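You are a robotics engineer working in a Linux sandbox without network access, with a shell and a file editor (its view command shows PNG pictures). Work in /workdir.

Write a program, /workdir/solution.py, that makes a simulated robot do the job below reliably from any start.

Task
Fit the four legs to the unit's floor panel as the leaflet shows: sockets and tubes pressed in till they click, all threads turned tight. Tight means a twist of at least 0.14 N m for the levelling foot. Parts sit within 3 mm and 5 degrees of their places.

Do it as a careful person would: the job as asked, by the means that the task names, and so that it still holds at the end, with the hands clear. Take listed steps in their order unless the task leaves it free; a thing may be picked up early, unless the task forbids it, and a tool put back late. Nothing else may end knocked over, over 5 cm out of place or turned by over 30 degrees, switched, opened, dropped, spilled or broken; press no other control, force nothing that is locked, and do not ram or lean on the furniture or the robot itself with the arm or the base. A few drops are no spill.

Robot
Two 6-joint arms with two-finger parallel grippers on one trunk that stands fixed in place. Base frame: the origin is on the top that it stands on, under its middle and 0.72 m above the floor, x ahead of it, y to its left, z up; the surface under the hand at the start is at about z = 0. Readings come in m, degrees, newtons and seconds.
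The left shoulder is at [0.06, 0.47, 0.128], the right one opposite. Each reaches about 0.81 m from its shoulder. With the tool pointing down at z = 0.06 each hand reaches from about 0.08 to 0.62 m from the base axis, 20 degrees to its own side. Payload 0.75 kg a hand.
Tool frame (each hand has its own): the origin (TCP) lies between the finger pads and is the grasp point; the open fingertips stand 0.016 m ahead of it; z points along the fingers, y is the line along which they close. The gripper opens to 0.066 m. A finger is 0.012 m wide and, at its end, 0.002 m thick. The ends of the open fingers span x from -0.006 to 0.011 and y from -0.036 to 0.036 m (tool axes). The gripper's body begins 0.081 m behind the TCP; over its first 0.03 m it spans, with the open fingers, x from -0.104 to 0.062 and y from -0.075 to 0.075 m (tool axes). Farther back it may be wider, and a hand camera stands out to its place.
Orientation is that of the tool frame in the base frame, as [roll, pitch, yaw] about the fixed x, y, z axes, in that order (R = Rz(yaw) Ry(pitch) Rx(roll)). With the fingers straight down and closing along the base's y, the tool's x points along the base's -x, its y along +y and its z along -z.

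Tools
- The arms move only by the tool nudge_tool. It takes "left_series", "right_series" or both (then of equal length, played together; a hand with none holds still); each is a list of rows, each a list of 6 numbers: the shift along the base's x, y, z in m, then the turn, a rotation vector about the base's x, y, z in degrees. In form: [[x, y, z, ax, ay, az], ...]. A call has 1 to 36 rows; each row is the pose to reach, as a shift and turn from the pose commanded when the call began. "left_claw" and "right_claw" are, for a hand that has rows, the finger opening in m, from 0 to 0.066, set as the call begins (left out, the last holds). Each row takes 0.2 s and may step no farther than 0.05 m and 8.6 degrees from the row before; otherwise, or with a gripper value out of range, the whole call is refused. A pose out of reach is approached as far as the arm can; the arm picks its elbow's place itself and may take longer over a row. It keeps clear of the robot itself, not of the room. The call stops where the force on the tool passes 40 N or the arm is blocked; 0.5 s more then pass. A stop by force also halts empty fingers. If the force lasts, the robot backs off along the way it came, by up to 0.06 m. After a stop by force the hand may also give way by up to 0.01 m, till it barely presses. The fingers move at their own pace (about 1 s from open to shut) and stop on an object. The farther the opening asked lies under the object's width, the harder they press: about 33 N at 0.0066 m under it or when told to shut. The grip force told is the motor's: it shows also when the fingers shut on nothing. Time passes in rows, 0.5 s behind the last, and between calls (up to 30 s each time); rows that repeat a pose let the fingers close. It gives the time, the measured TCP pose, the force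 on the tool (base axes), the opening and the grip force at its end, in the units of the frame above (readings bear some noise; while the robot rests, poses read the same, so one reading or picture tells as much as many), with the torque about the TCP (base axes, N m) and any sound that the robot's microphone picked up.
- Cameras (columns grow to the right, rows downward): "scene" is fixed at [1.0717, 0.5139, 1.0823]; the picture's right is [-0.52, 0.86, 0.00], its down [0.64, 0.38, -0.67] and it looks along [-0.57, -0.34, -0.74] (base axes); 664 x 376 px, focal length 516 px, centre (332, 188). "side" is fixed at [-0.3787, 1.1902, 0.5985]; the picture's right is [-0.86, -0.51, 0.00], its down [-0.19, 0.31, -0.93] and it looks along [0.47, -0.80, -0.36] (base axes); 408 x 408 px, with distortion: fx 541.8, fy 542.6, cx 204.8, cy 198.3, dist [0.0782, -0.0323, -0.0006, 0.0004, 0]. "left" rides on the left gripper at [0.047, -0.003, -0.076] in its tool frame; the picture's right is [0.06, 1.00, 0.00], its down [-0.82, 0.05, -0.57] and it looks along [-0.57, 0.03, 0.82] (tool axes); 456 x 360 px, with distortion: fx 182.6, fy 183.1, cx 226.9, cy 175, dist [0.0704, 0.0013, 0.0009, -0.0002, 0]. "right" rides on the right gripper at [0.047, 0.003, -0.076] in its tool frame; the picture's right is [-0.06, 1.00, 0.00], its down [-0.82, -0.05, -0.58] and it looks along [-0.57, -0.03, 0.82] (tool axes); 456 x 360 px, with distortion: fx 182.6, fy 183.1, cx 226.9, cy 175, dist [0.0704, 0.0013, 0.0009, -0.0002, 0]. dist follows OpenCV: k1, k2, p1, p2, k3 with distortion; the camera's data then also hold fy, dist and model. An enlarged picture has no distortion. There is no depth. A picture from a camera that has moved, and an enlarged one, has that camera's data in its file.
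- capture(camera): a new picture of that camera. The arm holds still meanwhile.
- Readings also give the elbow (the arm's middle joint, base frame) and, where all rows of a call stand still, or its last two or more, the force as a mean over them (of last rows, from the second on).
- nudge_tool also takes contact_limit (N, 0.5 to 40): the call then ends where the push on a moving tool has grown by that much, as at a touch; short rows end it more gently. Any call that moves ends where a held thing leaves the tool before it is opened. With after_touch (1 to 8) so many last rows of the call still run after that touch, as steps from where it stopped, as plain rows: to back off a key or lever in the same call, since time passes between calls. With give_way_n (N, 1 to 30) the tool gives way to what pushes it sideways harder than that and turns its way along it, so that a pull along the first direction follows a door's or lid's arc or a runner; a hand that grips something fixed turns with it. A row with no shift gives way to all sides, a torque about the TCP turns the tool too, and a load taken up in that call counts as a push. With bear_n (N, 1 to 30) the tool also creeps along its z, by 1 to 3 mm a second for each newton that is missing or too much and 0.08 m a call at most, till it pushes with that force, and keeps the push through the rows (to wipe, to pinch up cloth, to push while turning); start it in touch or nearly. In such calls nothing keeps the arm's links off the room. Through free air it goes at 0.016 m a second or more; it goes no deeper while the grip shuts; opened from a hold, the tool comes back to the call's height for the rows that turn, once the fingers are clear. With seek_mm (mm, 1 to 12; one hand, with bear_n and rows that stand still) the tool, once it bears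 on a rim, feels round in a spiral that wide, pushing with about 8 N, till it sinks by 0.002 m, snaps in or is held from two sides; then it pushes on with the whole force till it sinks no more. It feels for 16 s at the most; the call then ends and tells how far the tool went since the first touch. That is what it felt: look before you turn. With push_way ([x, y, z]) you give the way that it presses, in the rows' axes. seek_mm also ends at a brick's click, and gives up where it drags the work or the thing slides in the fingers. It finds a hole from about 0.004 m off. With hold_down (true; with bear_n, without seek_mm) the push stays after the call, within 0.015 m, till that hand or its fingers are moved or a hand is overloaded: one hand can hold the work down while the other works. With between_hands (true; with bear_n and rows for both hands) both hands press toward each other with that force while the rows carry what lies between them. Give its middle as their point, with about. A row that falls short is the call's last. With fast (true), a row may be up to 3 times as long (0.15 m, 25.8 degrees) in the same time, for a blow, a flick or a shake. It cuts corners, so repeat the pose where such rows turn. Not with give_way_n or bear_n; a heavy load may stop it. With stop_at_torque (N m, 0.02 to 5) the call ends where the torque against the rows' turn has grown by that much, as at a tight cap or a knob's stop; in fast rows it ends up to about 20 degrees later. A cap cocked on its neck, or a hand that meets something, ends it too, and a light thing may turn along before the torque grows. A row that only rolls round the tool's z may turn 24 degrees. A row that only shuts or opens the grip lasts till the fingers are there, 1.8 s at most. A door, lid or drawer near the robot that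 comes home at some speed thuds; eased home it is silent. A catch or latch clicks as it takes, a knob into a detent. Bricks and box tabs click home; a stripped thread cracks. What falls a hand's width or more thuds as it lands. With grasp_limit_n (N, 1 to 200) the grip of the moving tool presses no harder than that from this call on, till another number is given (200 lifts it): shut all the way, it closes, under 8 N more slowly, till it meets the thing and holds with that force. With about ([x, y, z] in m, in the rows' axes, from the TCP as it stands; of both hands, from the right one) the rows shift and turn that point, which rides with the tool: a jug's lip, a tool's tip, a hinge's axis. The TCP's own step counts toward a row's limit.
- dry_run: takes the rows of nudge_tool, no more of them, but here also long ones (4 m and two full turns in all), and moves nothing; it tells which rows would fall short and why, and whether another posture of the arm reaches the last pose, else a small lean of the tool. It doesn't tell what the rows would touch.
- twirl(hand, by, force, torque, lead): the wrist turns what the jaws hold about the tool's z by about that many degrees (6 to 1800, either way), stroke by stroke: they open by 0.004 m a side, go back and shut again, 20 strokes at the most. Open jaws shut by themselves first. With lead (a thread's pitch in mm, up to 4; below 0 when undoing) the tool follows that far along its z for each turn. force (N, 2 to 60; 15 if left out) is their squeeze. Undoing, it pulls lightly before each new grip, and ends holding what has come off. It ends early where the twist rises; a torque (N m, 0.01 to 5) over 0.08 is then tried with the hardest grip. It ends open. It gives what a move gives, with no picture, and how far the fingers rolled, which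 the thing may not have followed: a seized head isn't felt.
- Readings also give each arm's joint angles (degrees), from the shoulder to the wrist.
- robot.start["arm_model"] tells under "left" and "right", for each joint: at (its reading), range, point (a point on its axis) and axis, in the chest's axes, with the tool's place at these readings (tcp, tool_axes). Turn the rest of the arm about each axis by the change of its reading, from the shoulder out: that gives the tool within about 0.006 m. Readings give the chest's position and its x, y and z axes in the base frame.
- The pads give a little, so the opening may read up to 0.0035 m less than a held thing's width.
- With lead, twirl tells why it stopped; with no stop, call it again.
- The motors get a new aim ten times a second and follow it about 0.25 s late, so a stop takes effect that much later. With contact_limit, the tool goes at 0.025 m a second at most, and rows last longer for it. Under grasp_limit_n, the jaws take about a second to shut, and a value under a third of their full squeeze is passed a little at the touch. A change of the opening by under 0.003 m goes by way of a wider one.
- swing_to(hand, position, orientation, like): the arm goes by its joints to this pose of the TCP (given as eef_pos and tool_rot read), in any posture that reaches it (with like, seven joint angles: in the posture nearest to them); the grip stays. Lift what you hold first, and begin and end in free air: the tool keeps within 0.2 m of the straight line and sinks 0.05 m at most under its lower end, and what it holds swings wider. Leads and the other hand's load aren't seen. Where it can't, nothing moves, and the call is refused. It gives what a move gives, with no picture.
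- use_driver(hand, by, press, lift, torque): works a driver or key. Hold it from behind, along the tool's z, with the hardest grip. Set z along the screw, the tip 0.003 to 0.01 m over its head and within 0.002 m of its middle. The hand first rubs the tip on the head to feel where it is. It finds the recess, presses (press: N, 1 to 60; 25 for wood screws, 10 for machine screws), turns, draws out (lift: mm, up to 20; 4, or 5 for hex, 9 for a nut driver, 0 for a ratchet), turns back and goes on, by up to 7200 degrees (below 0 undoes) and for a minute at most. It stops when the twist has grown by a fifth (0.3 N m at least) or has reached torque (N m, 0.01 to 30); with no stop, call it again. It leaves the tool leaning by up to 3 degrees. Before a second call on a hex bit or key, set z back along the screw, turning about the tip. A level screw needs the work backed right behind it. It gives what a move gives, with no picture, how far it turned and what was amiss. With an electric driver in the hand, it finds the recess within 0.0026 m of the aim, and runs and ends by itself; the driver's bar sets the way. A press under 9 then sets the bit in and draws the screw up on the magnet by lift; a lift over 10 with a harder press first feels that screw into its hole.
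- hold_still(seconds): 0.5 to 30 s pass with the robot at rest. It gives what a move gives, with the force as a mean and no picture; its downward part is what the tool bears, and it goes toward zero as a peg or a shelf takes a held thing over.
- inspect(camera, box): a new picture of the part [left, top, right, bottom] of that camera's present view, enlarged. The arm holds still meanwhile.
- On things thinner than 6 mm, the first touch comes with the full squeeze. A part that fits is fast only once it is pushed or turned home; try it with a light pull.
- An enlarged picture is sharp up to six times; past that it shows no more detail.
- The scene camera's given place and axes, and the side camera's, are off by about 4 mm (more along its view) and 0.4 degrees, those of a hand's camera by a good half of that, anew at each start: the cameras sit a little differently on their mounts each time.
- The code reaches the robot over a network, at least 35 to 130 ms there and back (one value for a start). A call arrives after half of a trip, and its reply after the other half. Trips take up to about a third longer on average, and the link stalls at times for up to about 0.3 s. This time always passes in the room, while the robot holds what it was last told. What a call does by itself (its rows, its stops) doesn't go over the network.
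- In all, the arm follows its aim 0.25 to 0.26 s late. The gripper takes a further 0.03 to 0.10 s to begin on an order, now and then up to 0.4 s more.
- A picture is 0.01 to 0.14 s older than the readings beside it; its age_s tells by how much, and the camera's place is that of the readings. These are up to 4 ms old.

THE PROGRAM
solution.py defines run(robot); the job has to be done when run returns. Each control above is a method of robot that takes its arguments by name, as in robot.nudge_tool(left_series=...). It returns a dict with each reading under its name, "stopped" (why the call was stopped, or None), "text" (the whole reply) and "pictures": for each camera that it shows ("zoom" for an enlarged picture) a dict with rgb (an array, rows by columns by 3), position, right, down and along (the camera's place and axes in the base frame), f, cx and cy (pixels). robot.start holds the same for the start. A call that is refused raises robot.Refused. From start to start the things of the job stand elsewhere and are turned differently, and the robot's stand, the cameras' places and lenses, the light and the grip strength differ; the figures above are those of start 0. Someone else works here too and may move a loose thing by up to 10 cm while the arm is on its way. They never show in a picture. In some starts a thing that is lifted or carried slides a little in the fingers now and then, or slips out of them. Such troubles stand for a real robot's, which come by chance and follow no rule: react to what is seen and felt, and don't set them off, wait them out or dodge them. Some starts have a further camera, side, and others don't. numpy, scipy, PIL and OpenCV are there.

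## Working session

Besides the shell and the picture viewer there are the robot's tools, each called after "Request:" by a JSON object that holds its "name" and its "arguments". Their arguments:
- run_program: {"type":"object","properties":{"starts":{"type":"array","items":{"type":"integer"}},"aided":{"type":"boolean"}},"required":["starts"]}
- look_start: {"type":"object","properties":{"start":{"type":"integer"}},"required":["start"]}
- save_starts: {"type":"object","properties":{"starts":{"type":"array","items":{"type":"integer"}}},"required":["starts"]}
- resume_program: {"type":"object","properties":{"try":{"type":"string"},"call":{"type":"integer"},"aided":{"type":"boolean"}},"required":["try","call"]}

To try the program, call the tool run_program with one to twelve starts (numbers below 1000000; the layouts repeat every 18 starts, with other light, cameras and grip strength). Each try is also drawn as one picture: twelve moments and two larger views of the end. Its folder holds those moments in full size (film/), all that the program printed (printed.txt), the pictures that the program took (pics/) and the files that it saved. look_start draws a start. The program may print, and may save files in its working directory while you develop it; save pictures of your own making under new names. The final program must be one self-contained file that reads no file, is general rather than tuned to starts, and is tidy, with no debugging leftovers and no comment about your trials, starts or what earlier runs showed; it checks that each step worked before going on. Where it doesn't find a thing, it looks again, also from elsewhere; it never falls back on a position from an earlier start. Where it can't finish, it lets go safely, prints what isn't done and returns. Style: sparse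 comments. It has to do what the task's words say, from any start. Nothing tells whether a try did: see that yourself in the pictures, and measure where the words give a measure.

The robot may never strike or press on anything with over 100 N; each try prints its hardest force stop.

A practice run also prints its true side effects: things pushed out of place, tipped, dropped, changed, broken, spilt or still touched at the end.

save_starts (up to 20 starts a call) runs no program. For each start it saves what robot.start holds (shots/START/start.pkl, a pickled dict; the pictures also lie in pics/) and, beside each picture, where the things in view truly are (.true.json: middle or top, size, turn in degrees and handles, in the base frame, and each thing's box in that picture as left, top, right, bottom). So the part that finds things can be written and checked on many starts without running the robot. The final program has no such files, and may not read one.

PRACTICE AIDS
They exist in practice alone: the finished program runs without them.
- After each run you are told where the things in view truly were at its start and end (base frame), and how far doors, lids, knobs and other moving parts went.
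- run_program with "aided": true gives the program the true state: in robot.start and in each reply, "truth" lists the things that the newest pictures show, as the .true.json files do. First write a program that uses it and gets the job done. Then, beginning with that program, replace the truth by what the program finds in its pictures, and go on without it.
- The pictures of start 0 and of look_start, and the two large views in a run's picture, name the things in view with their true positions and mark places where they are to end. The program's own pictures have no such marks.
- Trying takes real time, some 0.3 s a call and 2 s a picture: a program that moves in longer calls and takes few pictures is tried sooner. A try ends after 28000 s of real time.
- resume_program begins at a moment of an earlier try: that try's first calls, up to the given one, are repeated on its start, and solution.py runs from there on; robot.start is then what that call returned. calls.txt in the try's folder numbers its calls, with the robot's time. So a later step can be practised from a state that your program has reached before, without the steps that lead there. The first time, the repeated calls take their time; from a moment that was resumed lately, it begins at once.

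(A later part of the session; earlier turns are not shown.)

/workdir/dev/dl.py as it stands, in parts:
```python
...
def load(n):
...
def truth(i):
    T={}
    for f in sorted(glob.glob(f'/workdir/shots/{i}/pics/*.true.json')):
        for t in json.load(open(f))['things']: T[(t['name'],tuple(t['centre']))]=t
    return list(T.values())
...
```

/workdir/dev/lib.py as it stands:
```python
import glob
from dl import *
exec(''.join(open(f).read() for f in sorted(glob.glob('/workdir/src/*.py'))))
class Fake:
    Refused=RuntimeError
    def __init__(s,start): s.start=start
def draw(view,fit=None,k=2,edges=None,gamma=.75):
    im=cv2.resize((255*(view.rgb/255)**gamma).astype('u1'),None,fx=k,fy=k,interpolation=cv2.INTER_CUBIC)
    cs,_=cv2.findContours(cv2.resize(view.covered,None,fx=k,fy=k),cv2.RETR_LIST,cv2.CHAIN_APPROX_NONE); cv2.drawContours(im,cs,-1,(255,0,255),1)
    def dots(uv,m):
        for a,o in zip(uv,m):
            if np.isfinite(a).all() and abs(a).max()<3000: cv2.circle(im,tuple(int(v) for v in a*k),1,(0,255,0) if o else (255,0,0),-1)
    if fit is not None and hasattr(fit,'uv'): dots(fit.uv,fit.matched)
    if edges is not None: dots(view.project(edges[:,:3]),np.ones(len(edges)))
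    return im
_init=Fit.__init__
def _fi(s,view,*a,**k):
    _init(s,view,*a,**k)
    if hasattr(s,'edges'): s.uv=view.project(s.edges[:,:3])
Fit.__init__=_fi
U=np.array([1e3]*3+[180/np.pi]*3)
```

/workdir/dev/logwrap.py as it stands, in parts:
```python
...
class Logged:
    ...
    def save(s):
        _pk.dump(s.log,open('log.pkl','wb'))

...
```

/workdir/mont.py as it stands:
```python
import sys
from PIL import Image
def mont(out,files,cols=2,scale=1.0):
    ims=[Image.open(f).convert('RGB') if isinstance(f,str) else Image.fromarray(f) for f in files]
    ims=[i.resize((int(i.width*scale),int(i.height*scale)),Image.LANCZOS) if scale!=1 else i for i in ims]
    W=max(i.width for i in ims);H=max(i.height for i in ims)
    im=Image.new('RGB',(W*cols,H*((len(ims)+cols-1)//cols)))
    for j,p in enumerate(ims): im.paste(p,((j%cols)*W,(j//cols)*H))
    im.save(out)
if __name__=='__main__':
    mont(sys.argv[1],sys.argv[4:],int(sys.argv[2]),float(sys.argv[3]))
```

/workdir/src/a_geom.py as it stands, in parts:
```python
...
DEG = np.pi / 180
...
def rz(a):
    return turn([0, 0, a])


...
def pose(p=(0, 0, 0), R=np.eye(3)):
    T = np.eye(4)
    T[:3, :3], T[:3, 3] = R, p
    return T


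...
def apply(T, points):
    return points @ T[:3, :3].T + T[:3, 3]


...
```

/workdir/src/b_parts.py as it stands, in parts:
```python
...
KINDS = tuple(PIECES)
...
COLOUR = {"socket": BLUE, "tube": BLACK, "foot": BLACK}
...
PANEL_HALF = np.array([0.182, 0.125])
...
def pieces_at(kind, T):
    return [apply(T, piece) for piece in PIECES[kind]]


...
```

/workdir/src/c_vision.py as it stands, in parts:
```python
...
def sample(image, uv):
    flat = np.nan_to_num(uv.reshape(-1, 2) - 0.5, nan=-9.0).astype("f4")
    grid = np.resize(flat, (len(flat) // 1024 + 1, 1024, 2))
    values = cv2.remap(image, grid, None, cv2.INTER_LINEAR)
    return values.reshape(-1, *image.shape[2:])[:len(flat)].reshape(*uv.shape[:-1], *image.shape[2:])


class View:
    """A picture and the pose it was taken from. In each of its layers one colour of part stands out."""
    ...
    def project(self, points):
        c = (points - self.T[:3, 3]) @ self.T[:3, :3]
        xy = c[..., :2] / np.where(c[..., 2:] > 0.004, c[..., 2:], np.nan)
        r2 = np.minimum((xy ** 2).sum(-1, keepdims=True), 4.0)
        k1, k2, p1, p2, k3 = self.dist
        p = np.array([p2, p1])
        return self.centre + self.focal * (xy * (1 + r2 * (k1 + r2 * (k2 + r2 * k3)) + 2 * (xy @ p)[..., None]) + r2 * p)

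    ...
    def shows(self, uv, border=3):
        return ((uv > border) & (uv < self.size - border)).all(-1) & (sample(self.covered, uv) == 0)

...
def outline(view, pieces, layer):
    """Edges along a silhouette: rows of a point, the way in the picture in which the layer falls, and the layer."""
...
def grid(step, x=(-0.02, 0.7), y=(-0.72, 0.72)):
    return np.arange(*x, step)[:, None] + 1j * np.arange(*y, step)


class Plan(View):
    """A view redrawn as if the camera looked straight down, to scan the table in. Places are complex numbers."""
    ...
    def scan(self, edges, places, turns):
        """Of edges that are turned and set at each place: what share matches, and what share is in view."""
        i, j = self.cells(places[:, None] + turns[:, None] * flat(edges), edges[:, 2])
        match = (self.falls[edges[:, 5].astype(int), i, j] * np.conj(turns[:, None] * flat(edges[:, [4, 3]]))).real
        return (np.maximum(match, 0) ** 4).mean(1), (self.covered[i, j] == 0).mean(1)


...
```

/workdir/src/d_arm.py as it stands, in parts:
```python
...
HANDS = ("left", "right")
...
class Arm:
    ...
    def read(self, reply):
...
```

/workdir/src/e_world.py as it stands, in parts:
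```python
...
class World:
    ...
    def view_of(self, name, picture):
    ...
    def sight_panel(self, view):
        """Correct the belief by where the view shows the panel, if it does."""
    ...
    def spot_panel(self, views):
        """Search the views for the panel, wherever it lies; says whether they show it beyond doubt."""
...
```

Request:
{"name": "run_program", "arguments": {"starts": [0,2,4,5,7,8,9,10,12], "aided": true}}

```text
start 0: the program ran to its end; ended at 107 s after 60 calls; force stops 0; side effects: none; picture: runs/010_start0/film.png
truly, at the start (base frame, m): unit floor panel middle [0.252, 0.018, 0.009], turned 1.0 degrees; leg socket middle [0.203, 0.257, 0.02], turned -99.0 degrees; leg tube middle [0.465, 0.303, 0.045], turned 153.0 degrees; levelling foot middle [0.507, 0.379, 0.018], turned -89.0 degrees; leg socket middle [0.438, -0.362, 0.02], turned 176.0 degrees; leg tube middle [0.502, -0.279, 0.045], turned -42.0 degrees; levelling foot middle [0.36, -0.299, 0.018], turned 87.0 degrees; leg socket middle [0.23, 0.401, 0.02], turned 13.0 degrees; leg tube middle [0.321, 0.47, 0.045], turned 108.0 degrees; levelling foot middle [0.101, 0.209, 0.018], turned 120.0 degrees; leg socket middle [0.12, -0.211, 0.02], turned -134.0 degrees; leg tube middle [0.314, -0.196, 0.045], turned -166.0 degrees; levelling foot middle [0.241, -0.353, 0.018], turned -88.0 degrees; leaflet middle [0.608, 0.06, 0.092], turned -91.0 degrees; spoon rest middle [0.327, -0.438, 0.025], turned 0.0 degrees; spoon rest middle [0.235, -0.438, 0.025], turned 0.0 degrees
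truly, at the end (base frame, m): unit floor panel middle [0.252, 0.018, 0.009], turned 1.0 degrees; leg socket middle [0.203, 0.257, 0.02], turned -99.0 degrees; leg tube middle [0.465, 0.303, 0.045], turned 153.0 degrees; levelling foot middle [0.507, 0.379, 0.018], turned -89.0 degrees; leg socket middle [0.438, -0.362, 0.02], turned 176.0 degrees; leg tube middle [0.502, -0.279, 0.045], turned -42.0 degrees; levelling foot middle [0.36, -0.299, 0.018], turned 87.0 degrees; leg socket middle [0.23, 0.401, 0.02], turned 13.0 degrees; leg tube middle [0.321, 0.47, 0.045], turned 108.0 degrees; levelling foot middle [0.101, 0.209, 0.018], turned 120.0 degrees; leg socket middle [0.12, -0.211, 0.02], turned -134.0 degrees; leg tube middle [0.314, -0.196, 0.045], turned -166.0 degrees; levelling foot middle [0.241, -0.353, 0.018], turned -88.0 degrees; cross divider middle [0.315, -0.51, 0.027], turned 0.0 degrees; spoon rest middle [0.327, -0.438, 0.025], turned 0.0 degrees; spoon rest middle [0.235, -0.438, 0.025], turned 0.0 degrees
True [0.25 0.02 0.02]
left True 270 0.99 1.0 | left True 191 0.99 0.7 | left True 276 1.00 1.1 | 1111000001
right True 288 1.00 1.8 | right True 254 0.98 0.8 | right True 204 0.99 1.4 | 1111000001

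start 2: the program ran to its end; ended at 102 s after 60 calls; force stops 0; side effects: none; picture: runs/010_start2/film.png
truly, at the start (base frame, m): unit floor panel middle [0.319, 0.052, 0.009], turned -90.0 degrees; leg socket middle [0.466, 0.418, 0.02], turned 139.0 degrees; leg tube middle [0.348, 0.331, 0.045], turned -91.0 degrees; levelling foot middle [0.37, 0.431, 0.018], turned 2.0 degrees; leg socket middle [0.095, -0.084, 0.02], turned -72.0 degrees; leg tube middle [0.267, -0.177, 0.045], turned -168.0 degrees; levelling foot middle [0.101, 0.03, 0.018], turned 55.0 degrees; leg socket middle [0.258, 0.3, 0.02], turned -75.0 degrees; leg tube middle [0.158, 0.283, 0.045], turned -135.0 degrees; levelling foot middle [0.244, 0.39, 0.018], turned 166.0 degrees; leg socket middle [0.606, -0.279, 0.02], turned 92.0 degrees; leg tube middle [0.155, -0.239, 0.045], turned 172.0 degrees; levelling foot middle [0.258, -0.359, 0.018], turned 124.0 degrees; spoon rest middle [0.419, -0.438, 0.025], turned 0.0 degrees; spoon rest middle [0.327, -0.438, 0.025], turned 0.0 degrees; cross divider middle [0.315, -0.51, 0.027], turned 0.0 degrees
truly, at the end (base frame, m): unit floor panel middle [0.319, 0.052, 0.009], turned -90.0 degrees; leg socket middle [0.466, 0.418, 0.02], turned 139.0 degrees; leg tube middle [0.348, 0.331, 0.045], turned -91.0 degrees; levelling foot middle [0.37, 0.431, 0.018], turned 2.0 degrees; leg socket middle [0.095, -0.084, 0.02], turned -72.0 degrees; leg tube middle [0.267, -0.177, 0.045], turned -168.0 degrees; levelling foot middle [0.101, 0.03, 0.018], turned 55.0 degrees; leg socket middle [0.258, 0.3, 0.02], turned -75.0 degrees; leg tube middle [0.158, 0.283, 0.045], turned -135.0 degrees; levelling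 foot middle [0.244, 0.39, 0.018], turned 166.0 degrees; leg socket middle [0.606, -0.279, 0.02], turned 92.0 degrees; leg tube middle [0.155, -0.239, 0.045], turned 172.0 degrees; levelling foot middle [0.258, -0.359, 0.018], turned 124.0 degrees; cross divider middle [0.315, -0.51, 0.027], turned 0.0 degrees; spoon rest middle [0.235, -0.438, 0.025], turned 0.0 degrees; spoon rest middle [0.327, -0.438, 0.025], turned 0.0 degrees
True [ 0.32  0.05 -1.57]
left True 247 1.00 1.0 | left True 198 1.00 0.8 | left True 224 1.00 0.3 | 1111011001
right True 306 0.95 1.2 | right True 271 1.00 1.2 | right True 279 0.99 0.8 | 1111010001

start 4: the program ran to its end; ended at 103 s after 60 calls; force stops 0; side effects: none; picture: runs/010_start4/film.png
truly, at the start (base frame, m): unit floor panel middle [0.244, 0.227, 0.009], turned -11.0 degrees; leg socket middle [0.209, 0.497, 0.02], turned -168.0 degrees; leg tube middle [0.28, 0.454, 0.045], turned -95.0 degrees; levelling foot middle [0.363, 0.434, 0.018], turned 177.0 degrees; leg socket middle [0.101, 0.002, 0.02], turned 21.0 degrees; leg tube middle [0.156, -0.088, 0.045], turned -156.0 degrees; levelling foot middle [0.245, 0.017, 0.018], turned -109.0 degrees; leg socket middle [0.31, 0.58, 0.02], turned 131.0 degrees; leg tube middle [0.429, 0.608, 0.045], turned 72.0 degrees; levelling foot middle [0.136, 0.599, 0.018], turned -55.0 degrees; leg socket middle [0.457, -0.003, 0.02], turned -87.0 degrees; leg tube middle [0.363, -0.045, 0.045], turned -7.0 degrees; levelling foot middle [0.342, -0.128, 0.018], turned -76.0 degrees; spoon rest middle [0.327, -0.238, 0.025], turned 0.0 degrees; spoon rest middle [0.235, -0.238, 0.025], turned 0.0 degrees; spoon rest middle [0.419, -0.238, 0.025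], turned 0.0 degrees
truly, at the end (base frame, m): unit floor panel middle [0.244, 0.227, 0.009], turned -11.0 degrees; leg socket middle [0.209, 0.497, 0.02], turned -168.0 degrees; leg tube middle [0.28, 0.454, 0.045], turned -95.0 degrees; levelling foot middle [0.363, 0.434, 0.018], turned 177.0 degrees; leg socket middle [0.101, 0.002, 0.02], turned 21.0 degrees; leg tube middle [0.156, -0.088, 0.045], turned -156.0 degrees; levelling foot middle [0.245, 0.017, 0.018], turned -109.0 degrees; leg socket middle [0.31, 0.58, 0.02], turned 131.0 degrees; leg tube middle [0.429, 0.608, 0.045], turned 72.0 degrees; levelling foot middle [0.136, 0.599, 0.018], turned -55.0 degrees; leg socket middle [0.457, -0.003, 0.02], turned -87.0 degrees; leg tube middle [0.363, -0.045, 0.045], turned -7.0 degrees; levelling foot middle [0.342, -0.128, 0.018], turned -76.0 degrees; cross divider middle [0.315, -0.354, 0.027], turned 0.0 degrees; oak drawer insert middle [0.295, -0.61, 0.028], turned -90.0 degrees; cross divider middle [0.315, -0.31, 0.027], turned 0.0 degrees
True [ 0.24  0.23 -0.19]
left True 252 1.00 2.2 | left True 216 1.00 1.4 | left True 234 1.00 1.0 | 1111011011
right True 181 1.00 1.5 | right True 140 0.99 0.7 | right True 116 0.99 0.9 | 1110000001

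start 5: the program ran to its end; ended at 104 s after 60 calls; force stops 0; side effects: none; picture: runs/010_start5/film.png
truly, at the start (base frame, m): unit floor panel middle [0.293, 0.021, 0.009], turned -1.0 degrees; leg socket middle [0.207, 0.218, 0.02], turned -9.0 degrees; leg tube middle [0.412, 0.484, 0.045], turned 38.0 degrees; levelling foot middle [0.299, 0.351, 0.018], turned -128.0 degrees; leg socket middle [0.348, -0.343, 0.02], turned -68.0 degrees; leg tube middle [0.172, -0.324, 0.045], turned 1.0 degrees; levelling foot middle [0.462, -0.203, 0.018], turned -35.0 degrees; leg socket middle [0.547, 0.343, 0.02], turned -91.0 degrees; leg tube middle [0.294, 0.473, 0.045], turned 31.0 degrees; levelling foot middle [0.388, 0.306, 0.018], turned -92.0 degrees; leg socket middle [0.454, -0.338, 0.02], turned 114.0 degrees; leg tube middle [0.305, -0.153, 0.045], turned -125.0 degrees; levelling foot middle [0.262, -0.291, 0.018], turned 23.0 degrees; leaflet middle [0.608, 0.032, 0.092], turned -91.0 degrees; spoon rest middle [0.327, -0.438, 0.025], turned 0.0 degrees; spoon rest middle [0.419, -0.438, 0.025], turned 0.0 degrees
truly, at the end (base frame, m): unit floor panel middle [0.293, 0.021, 0.009], turned -1.0 degrees; leg socket middle [0.207, 0.218, 0.02], turned -9.0 degrees; leg tube middle [0.412, 0.484, 0.045], turned 38.0 degrees; levelling foot middle [0.299, 0.351, 0.018], turned -128.0 degrees; leg socket middle [0.348, -0.343, 0.02], turned -68.0 degrees; leg tube middle [0.172, -0.324, 0.045], turned 1.0 degrees; levelling foot middle [0.462, -0.203, 0.018], turned -35.0 degrees; leg socket middle [0.547, 0.343, 0.02], turned -91.0 degrees; leg tube middle [0.294, 0.473, 0.045], turned 31.0 degrees; levelling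 foot middle [0.388, 0.306, 0.018], turned -92.0 degrees; leg socket middle [0.454, -0.338, 0.02], turned 114.0 degrees; leg tube middle [0.305, -0.153, 0.045], turned -125.0 degrees; levelling foot middle [0.262, -0.291, 0.018], turned 23.0 degrees; cross divider middle [0.315, -0.51, 0.027], turned 0.0 degrees; spoon rest middle [0.327, -0.438, 0.025], turned 0.0 degrees; spoon rest middle [0.235, -0.438, 0.025], turned 0.0 degrees
True [ 0.29  0.03 -0.02]
left True 292 1.00 2.8 | left True 190 0.99 0.8 | left True 283 1.00 1.5 | 1111010001
right True 285 1.00 1.3 | right True 268 1.00 2.0 | right True 202 1.00 1.3 | 1111000001

start 7: the program ran to its end; ended at 106 s after 60 calls; force stops 0; side effects: none; picture: runs/010_start7/film.png
truly, at the start (base frame, m): unit floor panel middle [0.254, 0.037, 0.009], turned 87.0 degrees; leg socket middle [0.385, 0.362, 0.02], turned 154.0 degrees; leg tube middle [0.456, 0.258, 0.045], turned 16.0 degrees; levelling foot middle [0.259, 0.346, 0.018], turned -138.0 degrees; leg socket middle [0.437, -0.17, 0.02], turned -10.0 degrees; leg tube middle [0.561, -0.238, 0.045], turned 93.0 degrees; levelling foot middle [0.26, -0.354, 0.018], turned 94.0 degrees; leg socket middle [0.13, 0.294, 0.02], turned 125.0 degrees; leg tube middle [0.447, 0.102, 0.045], turned -101.0 degrees; levelling foot middle [0.476, 0.381, 0.018], turned 179.0 degrees; leg socket middle [0.257, -0.254, 0.02], turned 93.0 degrees; leg tube middle [0.401, -0.304, 0.045], turned -43.0 degrees; levelling foot middle [0.143, -0.238, 0.018], turned 50.0 degrees; leaflet middle [0.601, 0.039, 0.092], turned -90.0 degrees; spoon rest middle [0.327, -0.438, 0.025], turned 0.0 degrees; spoon rest middle [0.419, -0.438, 0.025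], turned 0.0 degrees
truly, at the end (base frame, m): unit floor panel middle [0.254, 0.037, 0.009], turned 87.0 degrees; leg socket middle [0.385, 0.362, 0.02], turned 154.0 degrees; leg tube middle [0.456, 0.258, 0.045], turned 16.0 degrees; levelling foot middle [0.259, 0.346, 0.018], turned -138.0 degrees; leg socket middle [0.437, -0.17, 0.02], turned -10.0 degrees; leg tube middle [0.561, -0.238, 0.045], turned 93.0 degrees; levelling foot middle [0.26, -0.354, 0.018], turned 94.0 degrees; leg socket middle [0.13, 0.294, 0.02], turned 125.0 degrees; leg tube middle [0.447, 0.102, 0.045], turned -101.0 degrees; levelling foot middle [0.476, 0.381, 0.018], turned 179.0 degrees; leg socket middle [0.257, -0.254, 0.02], turned 93.0 degrees; leg tube middle [0.401, -0.304, 0.045], turned -43.0 degrees; levelling foot middle [0.143, -0.238, 0.018], turned 50.0 degrees; cross divider middle [0.315, -0.51, 0.027], turned 0.0 degrees; spoon rest middle [0.327, -0.438, 0.025], turned 0.0 degrees; spoon rest middle [0.235, -0.438, 0.025], turned 0.0 degrees
True [0.25 0.04 1.52]
left True 236 1.00 1.0 | left True 183 1.00 0.7 | left True 232 1.00 0.6 | 1111000011
right True 289 0.99 3.0 | right True 279 1.00 1.2 | right True 200 1.00 1.5 | 1111000011

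start 8: the program ran to its end; ended at 104 s after 60 calls; force stops 0; side effects: none; picture: runs/010_start8/film.png
truly, at the start (base frame, m): unit floor panel middle [0.263, 0.077, 0.009], turned 179.0 degrees; leg socket middle [0.451, 0.296, 0.02], turned 54.0 degrees; leg tube middle [0.235, 0.272, 0.045], turned 108.0 degrees; levelling foot middle [0.339, 0.26, 0.018], turned -32.0 degrees; leg socket middle [0.247, -0.278, 0.02], turned 4.0 degrees; leg tube middle [0.186, -0.35, 0.045], turned -80.0 degrees; levelling foot middle [0.154, -0.173, 0.018], turned -85.0 degrees; leg socket middle [0.127, 0.35, 0.02], turned 118.0 degrees; leg tube middle [0.499, 0.437, 0.045], turned 106.0 degrees; levelling foot middle [0.287, 0.348, 0.018], turned -169.0 degrees; leg socket middle [0.375, -0.227, 0.02], turned 37.0 degrees; leg tube middle [0.512, -0.248, 0.045], turned -98.0 degrees; levelling foot middle [0.25, -0.143, 0.018], turned -54.0 degrees; leaflet middle [0.596, 0.108, 0.092], turned -89.0 degrees; spoon rest middle [0.327, -0.438, 0.025], turned 0.0 degrees; spoon rest middle [0.419, -0.438, 0.025], turned 0.0 degrees
truly, at the end (base frame, m): unit floor panel middle [0.263, 0.077, 0.009], turned 179.0 degrees; leg socket middle [0.451, 0.296, 0.02], turned 54.0 degrees; leg tube middle [0.235, 0.272, 0.045], turned 108.0 degrees; levelling foot middle [0.339, 0.26, 0.018], turned -32.0 degrees; leg socket middle [0.247, -0.278, 0.02], turned 4.0 degrees; leg tube middle [0.186, -0.35, 0.045], turned -80.0 degrees; levelling foot middle [0.154, -0.173, 0.018], turned -85.0 degrees; leg socket middle [0.127, 0.35, 0.02], turned 118.0 degrees; leg tube middle [0.499, 0.437, 0.045], turned 106.0 degrees; levelling foot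 middle [0.287, 0.348, 0.018], turned -169.0 degrees; leg socket middle [0.375, -0.227, 0.02], turned 37.0 degrees; leg tube middle [0.512, -0.248, 0.045], turned -98.0 degrees; levelling foot middle [0.25, -0.143, 0.018], turned -54.0 degrees; cross divider middle [0.315, -0.51, 0.027], turned 0.0 degrees; spoon rest middle [0.235, -0.438, 0.025], turned 0.0 degrees; spoon rest middle [0.327, -0.438, 0.025], turned 0.0 degrees
True [ 0.26  0.08 -0.03]
left True 294 1.00 2.1 | left True 192 0.99 1.5 | left True 284 1.00 1.0 | 1111010001
right True 210 0.98 0.8 | right True 210 1.00 0.6 | right True 254 0.99 1.1 | 1111000001

start 9: the program ran to its end; ended at 101 s after 60 calls; force stops 0; side effects: none; picture: runs/010_start9/film.png
truly, at the start (base frame, m): unit floor panel middle [0.281, 0.119, 0.009], turned -164.0 degrees; leg socket middle [0.25, 0.348, 0.02], turned 40.0 degrees; leg tube middle [0.144, 0.334, 0.045], turned -76.0 degrees; levelling foot middle [0.367, 0.353, 0.018], turned 79.0 degrees; leg socket middle [0.068, -0.191, 0.02], turned 116.0 degrees; leg tube middle [0.374, -0.161, 0.045], turned -120.0 degrees; levelling foot middle [0.249, -0.131, 0.018], turned 107.0 degrees; leg socket middle [0.233, 0.486, 0.02], turned 138.0 degrees; leg tube middle [0.152, 0.551, 0.055], turned 120.0 degrees; levelling foot middle [0.448, 0.47, 0.018], turned 152.0 degrees; leg socket middle [0.523, -0.281, 0.02], turned 83.0 degrees; leg tube middle [0.461, -0.126, 0.045], turned -48.0 degrees; levelling foot middle [0.159, -0.131, 0.018], turned -133.0 degrees; cross divider middle [0.315, -0.454, 0.027], turned 0.0 degrees; cross divider middle [0.315, -0.41, 0.027], turned 0.0 degrees; spoon rest middle [0.419, -0.338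, 0.025], turned 0.0 degrees
truly, at the end (base frame, m): unit floor panel middle [0.281, 0.119, 0.009], turned -164.0 degrees; leg socket middle [0.25, 0.348, 0.02], turned 40.0 degrees; leg tube middle [0.144, 0.334, 0.045], turned -76.0 degrees; levelling foot middle [0.367, 0.353, 0.018], turned 79.0 degrees; leg socket middle [0.068, -0.191, 0.02], turned 116.0 degrees; leg tube middle [0.374, -0.161, 0.045], turned -120.0 degrees; levelling foot middle [0.249, -0.131, 0.018], turned 107.0 degrees; leg socket middle [0.233, 0.486, 0.02], turned 138.0 degrees; leg tube middle [0.167, 0.563, 0.045], turned 134.0 degrees; levelling foot middle [0.448, 0.47, 0.018], turned 152.0 degrees; leg socket middle [0.523, -0.281, 0.02], turned 83.0 degrees; leg tube middle [0.461, -0.126, 0.045], turned -48.0 degrees; levelling foot middle [0.159, -0.131, 0.018], turned -133.0 degrees; cross divider middle [0.315, -0.454, 0.027], turned 0.0 degrees; cross divider middle [0.315, -0.41, 0.027], turned 0.0 degrees; spoon rest middle [0.235, -0.338, 0.025], turned 0.0 degrees
True [0.28 0.12 0.27]
left True 245 1.00 1.9 | left True 195 1.00 1.8 | left True 251 1.00 1.5 | 1111011001
right True 214 0.99 2.1 | right True 199 0.99 1.2 | right True 256 0.98 0.6 | 1110000001

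start 10: the program ran to its end; ended at 103 s after 60 calls; force stops 0; side effects: none; picture: runs/010_start10/film.png
truly, at the start (base frame, m): unit floor panel middle [0.346, 0.021, 0.009], turned -89.0 degrees; leg socket middle [0.555, 0.35, 0.02], turned -66.0 degrees; leg tube middle [0.316, 0.257, 0.045], turned -88.0 degrees; levelling foot middle [0.118, 0.343, 0.018], turned 156.0 degrees; leg socket middle [0.499, -0.267, 0.02], turned -31.0 degrees; leg tube middle [0.371, -0.312, 0.045], turned -167.0 degrees; levelling foot middle [0.252, -0.285, 0.018], turned -65.0 degrees; leg socket middle [0.285, 0.465, 0.02], turned -72.0 degrees; leg tube middle [0.132, 0.245, 0.045], turned -16.0 degrees; levelling foot middle [0.113, 0.164, 0.018], turned 51.0 degrees; leg socket middle [0.099, 0.015, 0.02], turned -55.0 degrees; leg tube middle [0.498, -0.399, 0.045], turned -22.0 degrees; levelling foot middle [0.248, -0.373, 0.018], turned -92.0 degrees; leaflet middle [0.596, 0.057, 0.092], turned -95.0 degrees; spoon rest middle [0.327, -0.438, 0.025], turned 0.0 degrees; spoon rest middle [0.235, -0.438, 0.025], turned 0.0 degrees
truly, at the end (base frame, m): unit floor panel middle [0.346, 0.021, 0.009], turned -89.0 degrees; leg socket middle [0.555, 0.35, 0.02], turned -66.0 degrees; leg tube middle [0.316, 0.257, 0.045], turned -88.0 degrees; levelling foot middle [0.118, 0.343, 0.018], turned 156.0 degrees; leg socket middle [0.499, -0.267, 0.02], turned -31.0 degrees; leg tube middle [0.371, -0.312, 0.045], turned -167.0 degrees; levelling foot middle [0.252, -0.285, 0.018], turned -65.0 degrees; leg socket middle [0.285, 0.465, 0.02], turned -72.0 degrees; leg tube middle [0.132, 0.245, 0.045], turned -16.0 degrees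; levelling foot middle [0.113, 0.164, 0.018], turned 51.0 degrees; leg socket middle [0.099, 0.015, 0.02], turned -55.0 degrees; leg tube middle [0.498, -0.399, 0.045], turned -22.0 degrees; levelling foot middle [0.248, -0.373, 0.018], turned -92.0 degrees; cross divider middle [0.315, -0.51, 0.027], turned 0.0 degrees; spoon rest middle [0.235, -0.438, 0.025], turned 0.0 degrees; spoon rest middle [0.327, -0.438, 0.025], turned 0.0 degrees
True [ 0.34  0.02 -1.55]
left True 265 1.00 1.4 | left True 225 1.00 0.7 | left True 247 1.00 0.9 | 1111010001
right True 306 0.99 0.9 | right True 252 0.99 1.0 | right True 278 0.99 1.1 | 1111010001

start 12: the program ran to its end; ended at 103 s after 60 calls; force stops 0; side effects: none; picture: runs/010_start12/film.png
truly, at the start (base frame, m): unit floor panel middle [0.351, 0.02, 0.009], turned -88.0 degrees; leg socket middle [0.11, 0.3, 0.02], turned 73.0 degrees; leg tube middle [0.587, 0.406, 0.045], turned -175.0 degrees; levelling foot middle [0.446, 0.33, 0.018], turned 37.0 degrees; leg socket middle [0.059, -0.134, 0.02], turned 131.0 degrees; leg tube middle [0.567, -0.291, 0.045], turned -121.0 degrees; levelling foot middle [0.128, 0.166, 0.018], turned -149.0 degrees; leg socket middle [0.28, 0.441, 0.02], turned 99.0 degrees; leg tube middle [0.37, 0.476, 0.045], turned -129.0 degrees; levelling foot middle [0.342, 0.312, 0.018], turned -8.0 degrees; leg socket middle [0.211, -0.328, 0.02], turned -112.0 degrees; leg tube middle [0.34, -0.308, 0.045], turned -110.0 degrees; levelling foot middle [0.294, -0.226, 0.018], turned -56.0 degrees; leaflet middle [0.591, 0.057, 0.092], turned -90.0 degrees
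truly, at the end (base frame, m): unit floor panel middle [0.351, 0.02, 0.009], turned -88.0 degrees; leg socket middle [0.11, 0.3, 0.02], turned 73.0 degrees; leg tube middle [0.587, 0.406, 0.045], turned -175.0 degrees; levelling foot middle [0.446, 0.33, 0.018], turned 37.0 degrees; leg socket middle [0.059, -0.134, 0.02], turned 131.0 degrees; leg tube middle [0.567, -0.291, 0.045], turned -121.0 degrees; levelling foot middle [0.128, 0.166, 0.018], turned -149.0 degrees; leg socket middle [0.28, 0.441, 0.02], turned 99.0 degrees; leg tube middle [0.37, 0.476, 0.045], turned -129.0 degrees; levelling foot middle [0.342, 0.312, 0.018], turned -8.0 degrees; leg socket middle [0.211, -0.328, 0.02], turned -112.0 degrees; leg tube middle [0.34, -0.308, 0.045], turned -110.0 degrees; levelling foot middle [0.294, -0.226, 0.018], turned -56.0 degrees; cross divider middle [0.315, -0.51, 0.027], turned 0.0 degrees; spoon rest middle [0.235, -0.438, 0.025], turned 0.0 degrees; spoon rest middle [0.327, -0.438, 0.025], turned 0.0 degrees
True [ 0.35  0.02 -1.53]
left True 268 0.99 1.4 | left True 239 1.00 1.1 | left True 250 1.00 0.7 | 1111010001
right True 308 1.00 1.3 | right True 257 0.99 0.8 | right True 279 1.00 1.0 | 1111010000
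```

```bash
cd /workdir; cat >> dev/lib.py <<'E'
class Replay:
    Refused=RuntimeError
    def __init__(s,L): s.L=L; s.start=L[0][2]; s.n=0
    def __getattr__(s,name):
        def g(**kw):
            s.n+=1; nm,k,r=s.L[s.n]
            assert nm==name,(s.n,nm,name)
            if 'refused' in r: raise RuntimeError(r['refused'])
            return r
        return g
def views_of(d,upto=10**9):
    L=load(d); W=World(Fake(L[0][2])); V=[W.view_of(c,p) for c,p in L[0][2]['pictures'].items()]; W.spot_panel(V); V=[]
    for n,(name,kw,r) in enumerate(L[1:upto],1):
        if name in('nudge_tool','swing_to') and 'refused' not in r:
            for h in HANDS:
                if h+'_series' in kw or kw.get('hand')==h: W.arms[h].read(r)
        if name=='capture':
            v=W.view_of(kw['camera'],r['pictures'][kw['camera']]); v.good=W.sight_panel(v).good; v.n=n; V.append(v)
    return W,V,L
E
cat > dev/prep.py <<'E'
from lib import *
for d in sys.argv[1:]:
    W,V,L=views_of(d,61)
    pickle.dump([(v.name,v.T,v.rgb.astype('u1'),v.covered,v.focal,v.centre,v.dist) for v in V],open('/tmp/v_%s.pkl'%d.split('start')[1],'wb'))
E
cd dev; time python3 prep.py /workdir/runs/010_*; cd ..; python3 mont.py /tmp/f.png 4 0.9 $(ls runs/010_start4/pics/*_left.png | tail -10) $(ls runs/010_start4/pics/*_right.png | tail -5 | head -2)
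```

```text
real	0m35.073s
user	0m32.948s
sys	0m1.004s
```

View /tmp/f.png

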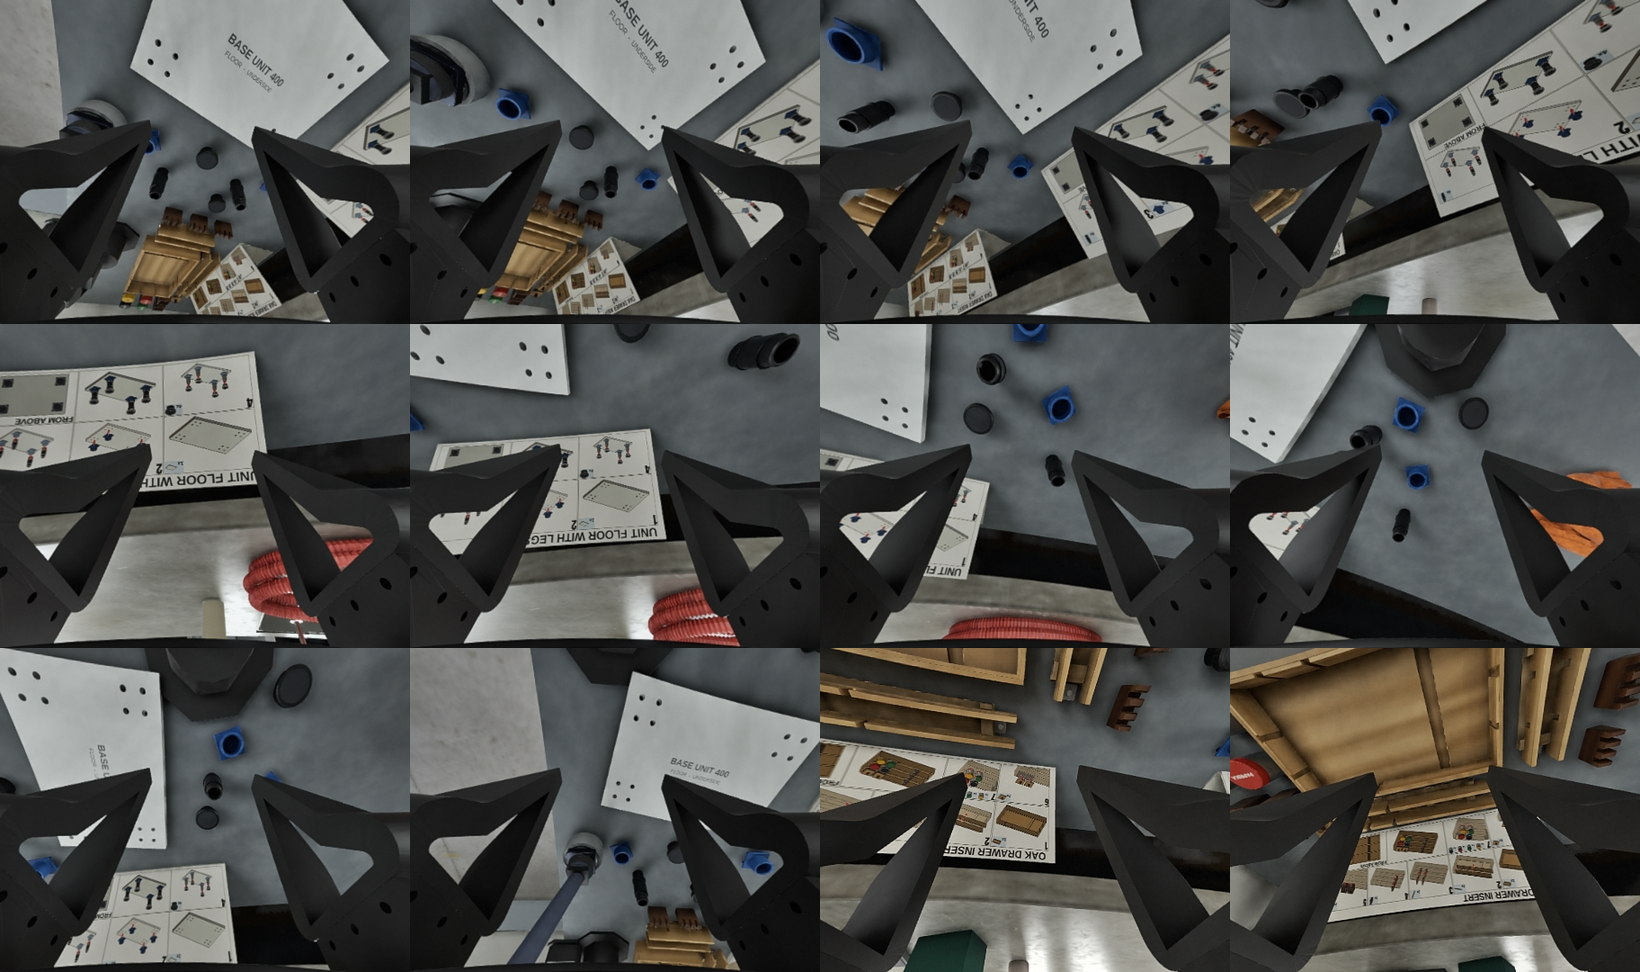

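```bash
cd /workdir; cat >> src/c_vision.py <<'E'


TABLE = grid(0.004)


def evidence_in(view):
    """For each kind of part and place on the table, how well the view shows such a part standing there."""
    plan = Plan(view, 0.002, 1.1)
    out = TABLE - plan.eye
    rings = (np.abs(out) / 0.02).astype(int)
    evidence = np.zeros((len(KINDS), *TABLE.shape), "f4")
    for ring in range(int(plan.height / 0.017)):
        own, middle = rings == ring, plan.eye + 0.02 * (ring + 0.5)
        for level, kind in enumerate(KINDS):
            scores = []
            for yaw in np.arange(0, 90, 15 if kind == "socket" else 90) * DEG:
                T = pose([middle.real, middle.imag, 0], rz(yaw))
                edges = outline(plan, pieces_at(kind, T), COLOUR[kind])[::2] - np.r_[T[:3, 3], 0, 0, 0]
                match, shown = plan.scan(edges, TABLE[own], np.exp(1j * np.angle(out[own])))
                scores.append((match - 0.3 * shown) * shown)
            evidence[level][own] = np.max(scores, 0)
    return evidence
E
cat > dev/tdet.py <<'E'
from lib import *
import time
def loadv(i):
    V=[]
    for name,T,rgb,cov,f,c,dist in pickle.load(open('/tmp/v_%d.pkl'%i,'rb')):
        v=View(dict(rgb=rgb,f=f[0],fy=f[1],cx=c[0],cy=c[1],dist=dist),T); v.name=name; v.covered=cov; V.append(v)
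    return V
if __name__=='__main__':
  for i in map(int,sys.argv[1:]):
    V=[v for v in loadv(i) if v.name in HANDS]; t=time.time()
    E=np.array([evidence_in(v) for v in V]); t=time.time()-t
    np.save('/tmp/e_%d.npy'%i,E.astype('f2'))
    S=sum(np.array([cv2.dilate(e,None) for e in ev]) for ev in E)
    print(i,'%.1fs'%t)
    for k,kind in enumerate(KINDS):
        s=S[k].copy(); tr=[t for t in truth(i%18) if t['name'][:3] in('leg','lev')]; out=[]
        for n in range(7):
            j=np.unravel_index(s.argmax(),s.shape); p=TABLE[j]; t=min(tr,key=lambda t:abs(complex(*t['centre'][:2])-p)); d=abs(complex(*t['centre'][:2])-p)
            out.append('%.2f/%.2f:%s'%(s[j],E[:,k,j[0]-1:j[0]+2,j[1]-1:j[1]+2].max(initial=0),'%.0f'%(d*1e3) if kind in t['name'] and d<.02 else t['name'][-4:] if d<.04 else '(%.2f,%.2f)'%(p.real,p.imag))); s[np.abs(TABLE-p)<.045]=-9
        print('  ',kind,' '.join(out))
E
cd dev; python3 tdet.py 0 2 4 5 7 8 9 10 12
```

```text
0 15.7s
   socket 1.45/0.50:4 1.42/0.51:6 1.21/0.47:3 1.13/0.51:7 0.04/0.11:(0.24,-0.48) 0.01/0.02:(0.34,-0.59) 0.01/0.04:(0.28,-0.53)
   tube 2.27/0.50:6 1.88/0.48:5 1.63/0.44:7 0.84/0.45:9 0.41/0.29:(0.27,-0.54) 0.26/0.14:(0.35,-0.54) 0.24/0.16:cket
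   foot 2.98/0.57:4 1.27/0.41:7 0.99/0.40:6 0.85/0.44:6 0.35/0.12:tube 0.30/0.12:tube 0.24/0.19:tube
2 15.4s
   socket 1.61/0.44:1 1.29/0.49:4 1.15/0.42:5 0.85/0.44:6 0.02/0.06:(0.29,-0.53) 0.00/0.03:(0.35,-0.59) 0.00/0.00:(0.67,0.19)
   tube 1.85/0.49:5 1.62/0.51:5 1.12/0.48:6 1.07/0.51:4 0.26/0.20:(0.25,-0.54) 0.22/0.12:(0.37,-0.54) 0.13/0.08:(0.30,-0.54)
   foot 2.39/0.43:4 1.13/0.50:5 1.10/0.40:4 0.78/0.45:7 0.28/0.08:tube 0.23/0.11:tube 0.18/0.16:tube
4 14.8s
   socket 2.47/0.41:4 1.66/0.42:4 0.99/0.53:6 0.93/0.54:6 0.09/0.07:(0.38,-0.38) 0.03/0.04:(0.23,-0.50) 0.01/0.01:(0.68,0.13)
   tube 4.46/0.53:0 4.26/0.56:5 1.34/0.52:5 1.00/0.45:8 0.38/0.21:cket 0.10/0.12:foot 0.08/0.21:(0.22,-0.32)
   foot 3.54/0.56:3 1.80/0.55:4 1.17/0.47:4 0.95/0.50:5 0.32/0.07:tube 0.30/0.16:tube 0.11/0.05:tube
5 15.4s
   socket 2.00/0.51:8 1.84/0.45:8 1.69/0.45:5 1.49/0.48:11 0.19/0.11:(0.26,-0.58) 0.15/0.10:(0.35,-0.58) 0.03/0.06:(0.40,-0.58)
   tube 2.45/0.46:10 1.29/0.46:13 0.96/0.50:8 0.79/0.42:14 0.39/0.23:cket 0.27/0.12:(0.27,-0.53) 0.25/0.20:(0.36,-0.53)
   foot 2.53/0.49:12 2.09/0.44:6 1.37/0.49:15 1.17/0.43:9 0.17/0.10:tube 0.17/0.15:tube 0.14/0.08:tube
7 16.1s
   socket 2.01/0.53:2 1.68/0.45:5 1.41/0.41:2 0.81/0.41:3 0.05/0.06:(0.28,-0.59) 0.03/0.09:(0.24,-0.48) 0.01/0.03:(0.34,-0.53)
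   tube 3.16/0.55:5 3.02/0.56:4 2.58/0.50:2 1.07/0.43:5 0.32/0.18:(0.26,-0.53) 0.25/0.13:(0.36,-0.53) 0.12/0.07:(0.31,-0.53)
   foot 1.46/0.55:9 1.37/0.58:4 1.26/0.49:1 1.16/0.53:8 0.57/0.17:tube 0.38/0.08:tube 0.31/0.11:tube
8 16.2s
   socket 2.57/0.48:6 2.32/0.47:4 1.32/0.45:6 0.90/0.48:7 0.09/0.10:(0.24,-0.48) 0.06/0.05:(0.26,-0.59) 0.05/0.06:(0.35,-0.59)
   tube 2.46/0.49:4 1.14/0.52:6 1.14/0.49:6 1.13/0.42:5 0.43/0.26:(0.28,-0.54) 0.28/0.19:(0.37,-0.54) 0.21/0.12:foot
   foot 2.57/0.53:2 2.08/0.52:2 2.01/0.46:5 1.41/0.46:5 0.31/0.10:tube 0.30/0.17:tube 0.16/0.09:tube
9 15.3s
   socket 2.36/0.50:3 1.52/0.50:4 1.13/0.48:1 0.96/0.46:2 0.36/0.16:(0.26,-0.48) 0.31/0.17:(0.36,-0.49) 0.22/0.12:(0.31,-0.49)
   tube 1.62/0.53:6 1.50/0.47:4 0.88/0.47:2 0.87/0.48:13 0.41/0.16:cket 0.39/0.31:(0.38,-0.43) 0.22/0.13:cket
   foot 2.55/0.50:1 2.19/0.51:5 1.52/0.48:6 1.04/0.41:6 0.33/0.13:(0.25,-0.49) 0.32/0.11:tube 0.26/0.14:tube
10 15.2s
   socket 2.44/0.47:3 2.38/0.48:7 2.01/0.46:4 0.97/0.53:5 0.14/0.09:(0.34,-0.59) 0.13/0.08:(0.26,-0.59) 0.08/0.10:(0.24,-0.48)
   tube 2.56/0.54:3 1.78/0.39:4 1.02/0.44:2 0.71/0.33:4 0.34/0.22:(0.27,-0.53) 0.28/0.17:(0.36,-0.53) 0.20/0.12:cket
   foot 1.31/0.45:5 1.26/0.35:4 0.65/0.27:5 0.54/0.30:4 0.28/0.10:tube 0.19/0.08:tube 0.16/0.16:tube
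12 15.1s
   socket 1.14/0.50:4 1.05/0.48:5 0.99/0.43:5 0.84/0.47:4 0.05/0.08:(0.24,-0.48) 0.03/0.06:(0.29,-0.53) 0.02/0.04:(0.33,-0.59)
   tube 2.34/0.51:0 2.13/0.51:6 1.16/0.41:6 0.99/0.48:4 0.34/0.21:(0.27,-0.54) 0.29/0.15:(0.36,-0.54) 0.26/0.19:cket
   foot 2.46/0.50:4 2.23/0.49:2 2.22/0.54:3 1.79/0.43:3 0.30/0.11:tube 0.24/0.10:tube 0.24/0.15:tube
```

```bash
cd /workdir/dev; cat > t1.py <<'E'
from lib import *
from tdet import loadv
for i in(0,5):
    L=load('/workdir/runs/010_start%d'%i); W=World(Fake(L[0][2]))
    for h in HANDS:
        a=W.arms[h]; D=[]
        for name,kw,r in L:
            if h+'_series' in kw:
                a.read(r); j=np.array(r[h+'_joint angles'])[[0,1,3,4,5,6]]; D.append((a.q/DEG,j))
        D=np.array(D); sg=np.sign((D[:,0]*D[:,1]).sum(0)); e=D[:,0]-sg*D[:,1]; print(h,sg,e.mean(0),e.std(0))
ims=[]
for i in(0,2,4,7,10,12):
    V=loadv(i); pan=truth(i)[0]; P=pose([*pan['centre'][:2],0],rz(pan['yaw']*DEG))
    X=np.dstack([TABLE.real,TABLE.imag,0*TABLE.real]); out=(np.abs(apply(inv(P),X)[...,:2])-PANEL_HALF).max(2)
    bare=np.zeros(TABLE.shape); seen=np.zeros(TABLE.shape)
    for h in HANDS:
        own=[v for v in V if v.name==h]; uv=[v.project(X) for v in own]
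        C=np.array([np.log(sample(v.rgb,u)+5) for v,u in zip(own,uv)]); S=np.array([v.shows(u) for v,u in zip(own,uv)])
        d=C-np.median(C[S&(out>.02)&(out<.06)],0)
        bare+=(S&(np.abs(d.mean(-1))<.45)&(np.ptp(d,axis=-1)<.15)).sum(0); seen+=S.sum(0)
    ims.append(cv2.resize(np.dstack([bare>0,bare>.4*seen,seen>0])[::-1,::-1].astype('u1')*255,None,fx=1.5,fy=1.5))
mont('/tmp/f.png',ims,3)
E
python3 t1.py
```

```text
left [-1.  1.  1. -1.  1. -1.] [-0.003 -0.068  0.036  0.001 -0.039 -0.051] [0.039 0.035 0.067 0.036 0.058 0.05 ]
right [1. 1. 1. 1. 1. 1.] [ 0.024 -0.027 -0.007  0.015  0.001  0.075] [0.04  0.051 0.079 0.021 0.071 0.058]
left [-1.  1.  1. -1.  1. -1.] [ 0.022 -0.056  0.028 -0.008 -0.011 -0.043] [0.042 0.065 0.098 0.045 0.064 0.05 ]
right [1. 1. 1. 1. 1. 1.] [ 0.026  0.003 -0.092  0.021  0.029  0.053] [0.04  0.059 0.095 0.045 0.064 0.052]
```

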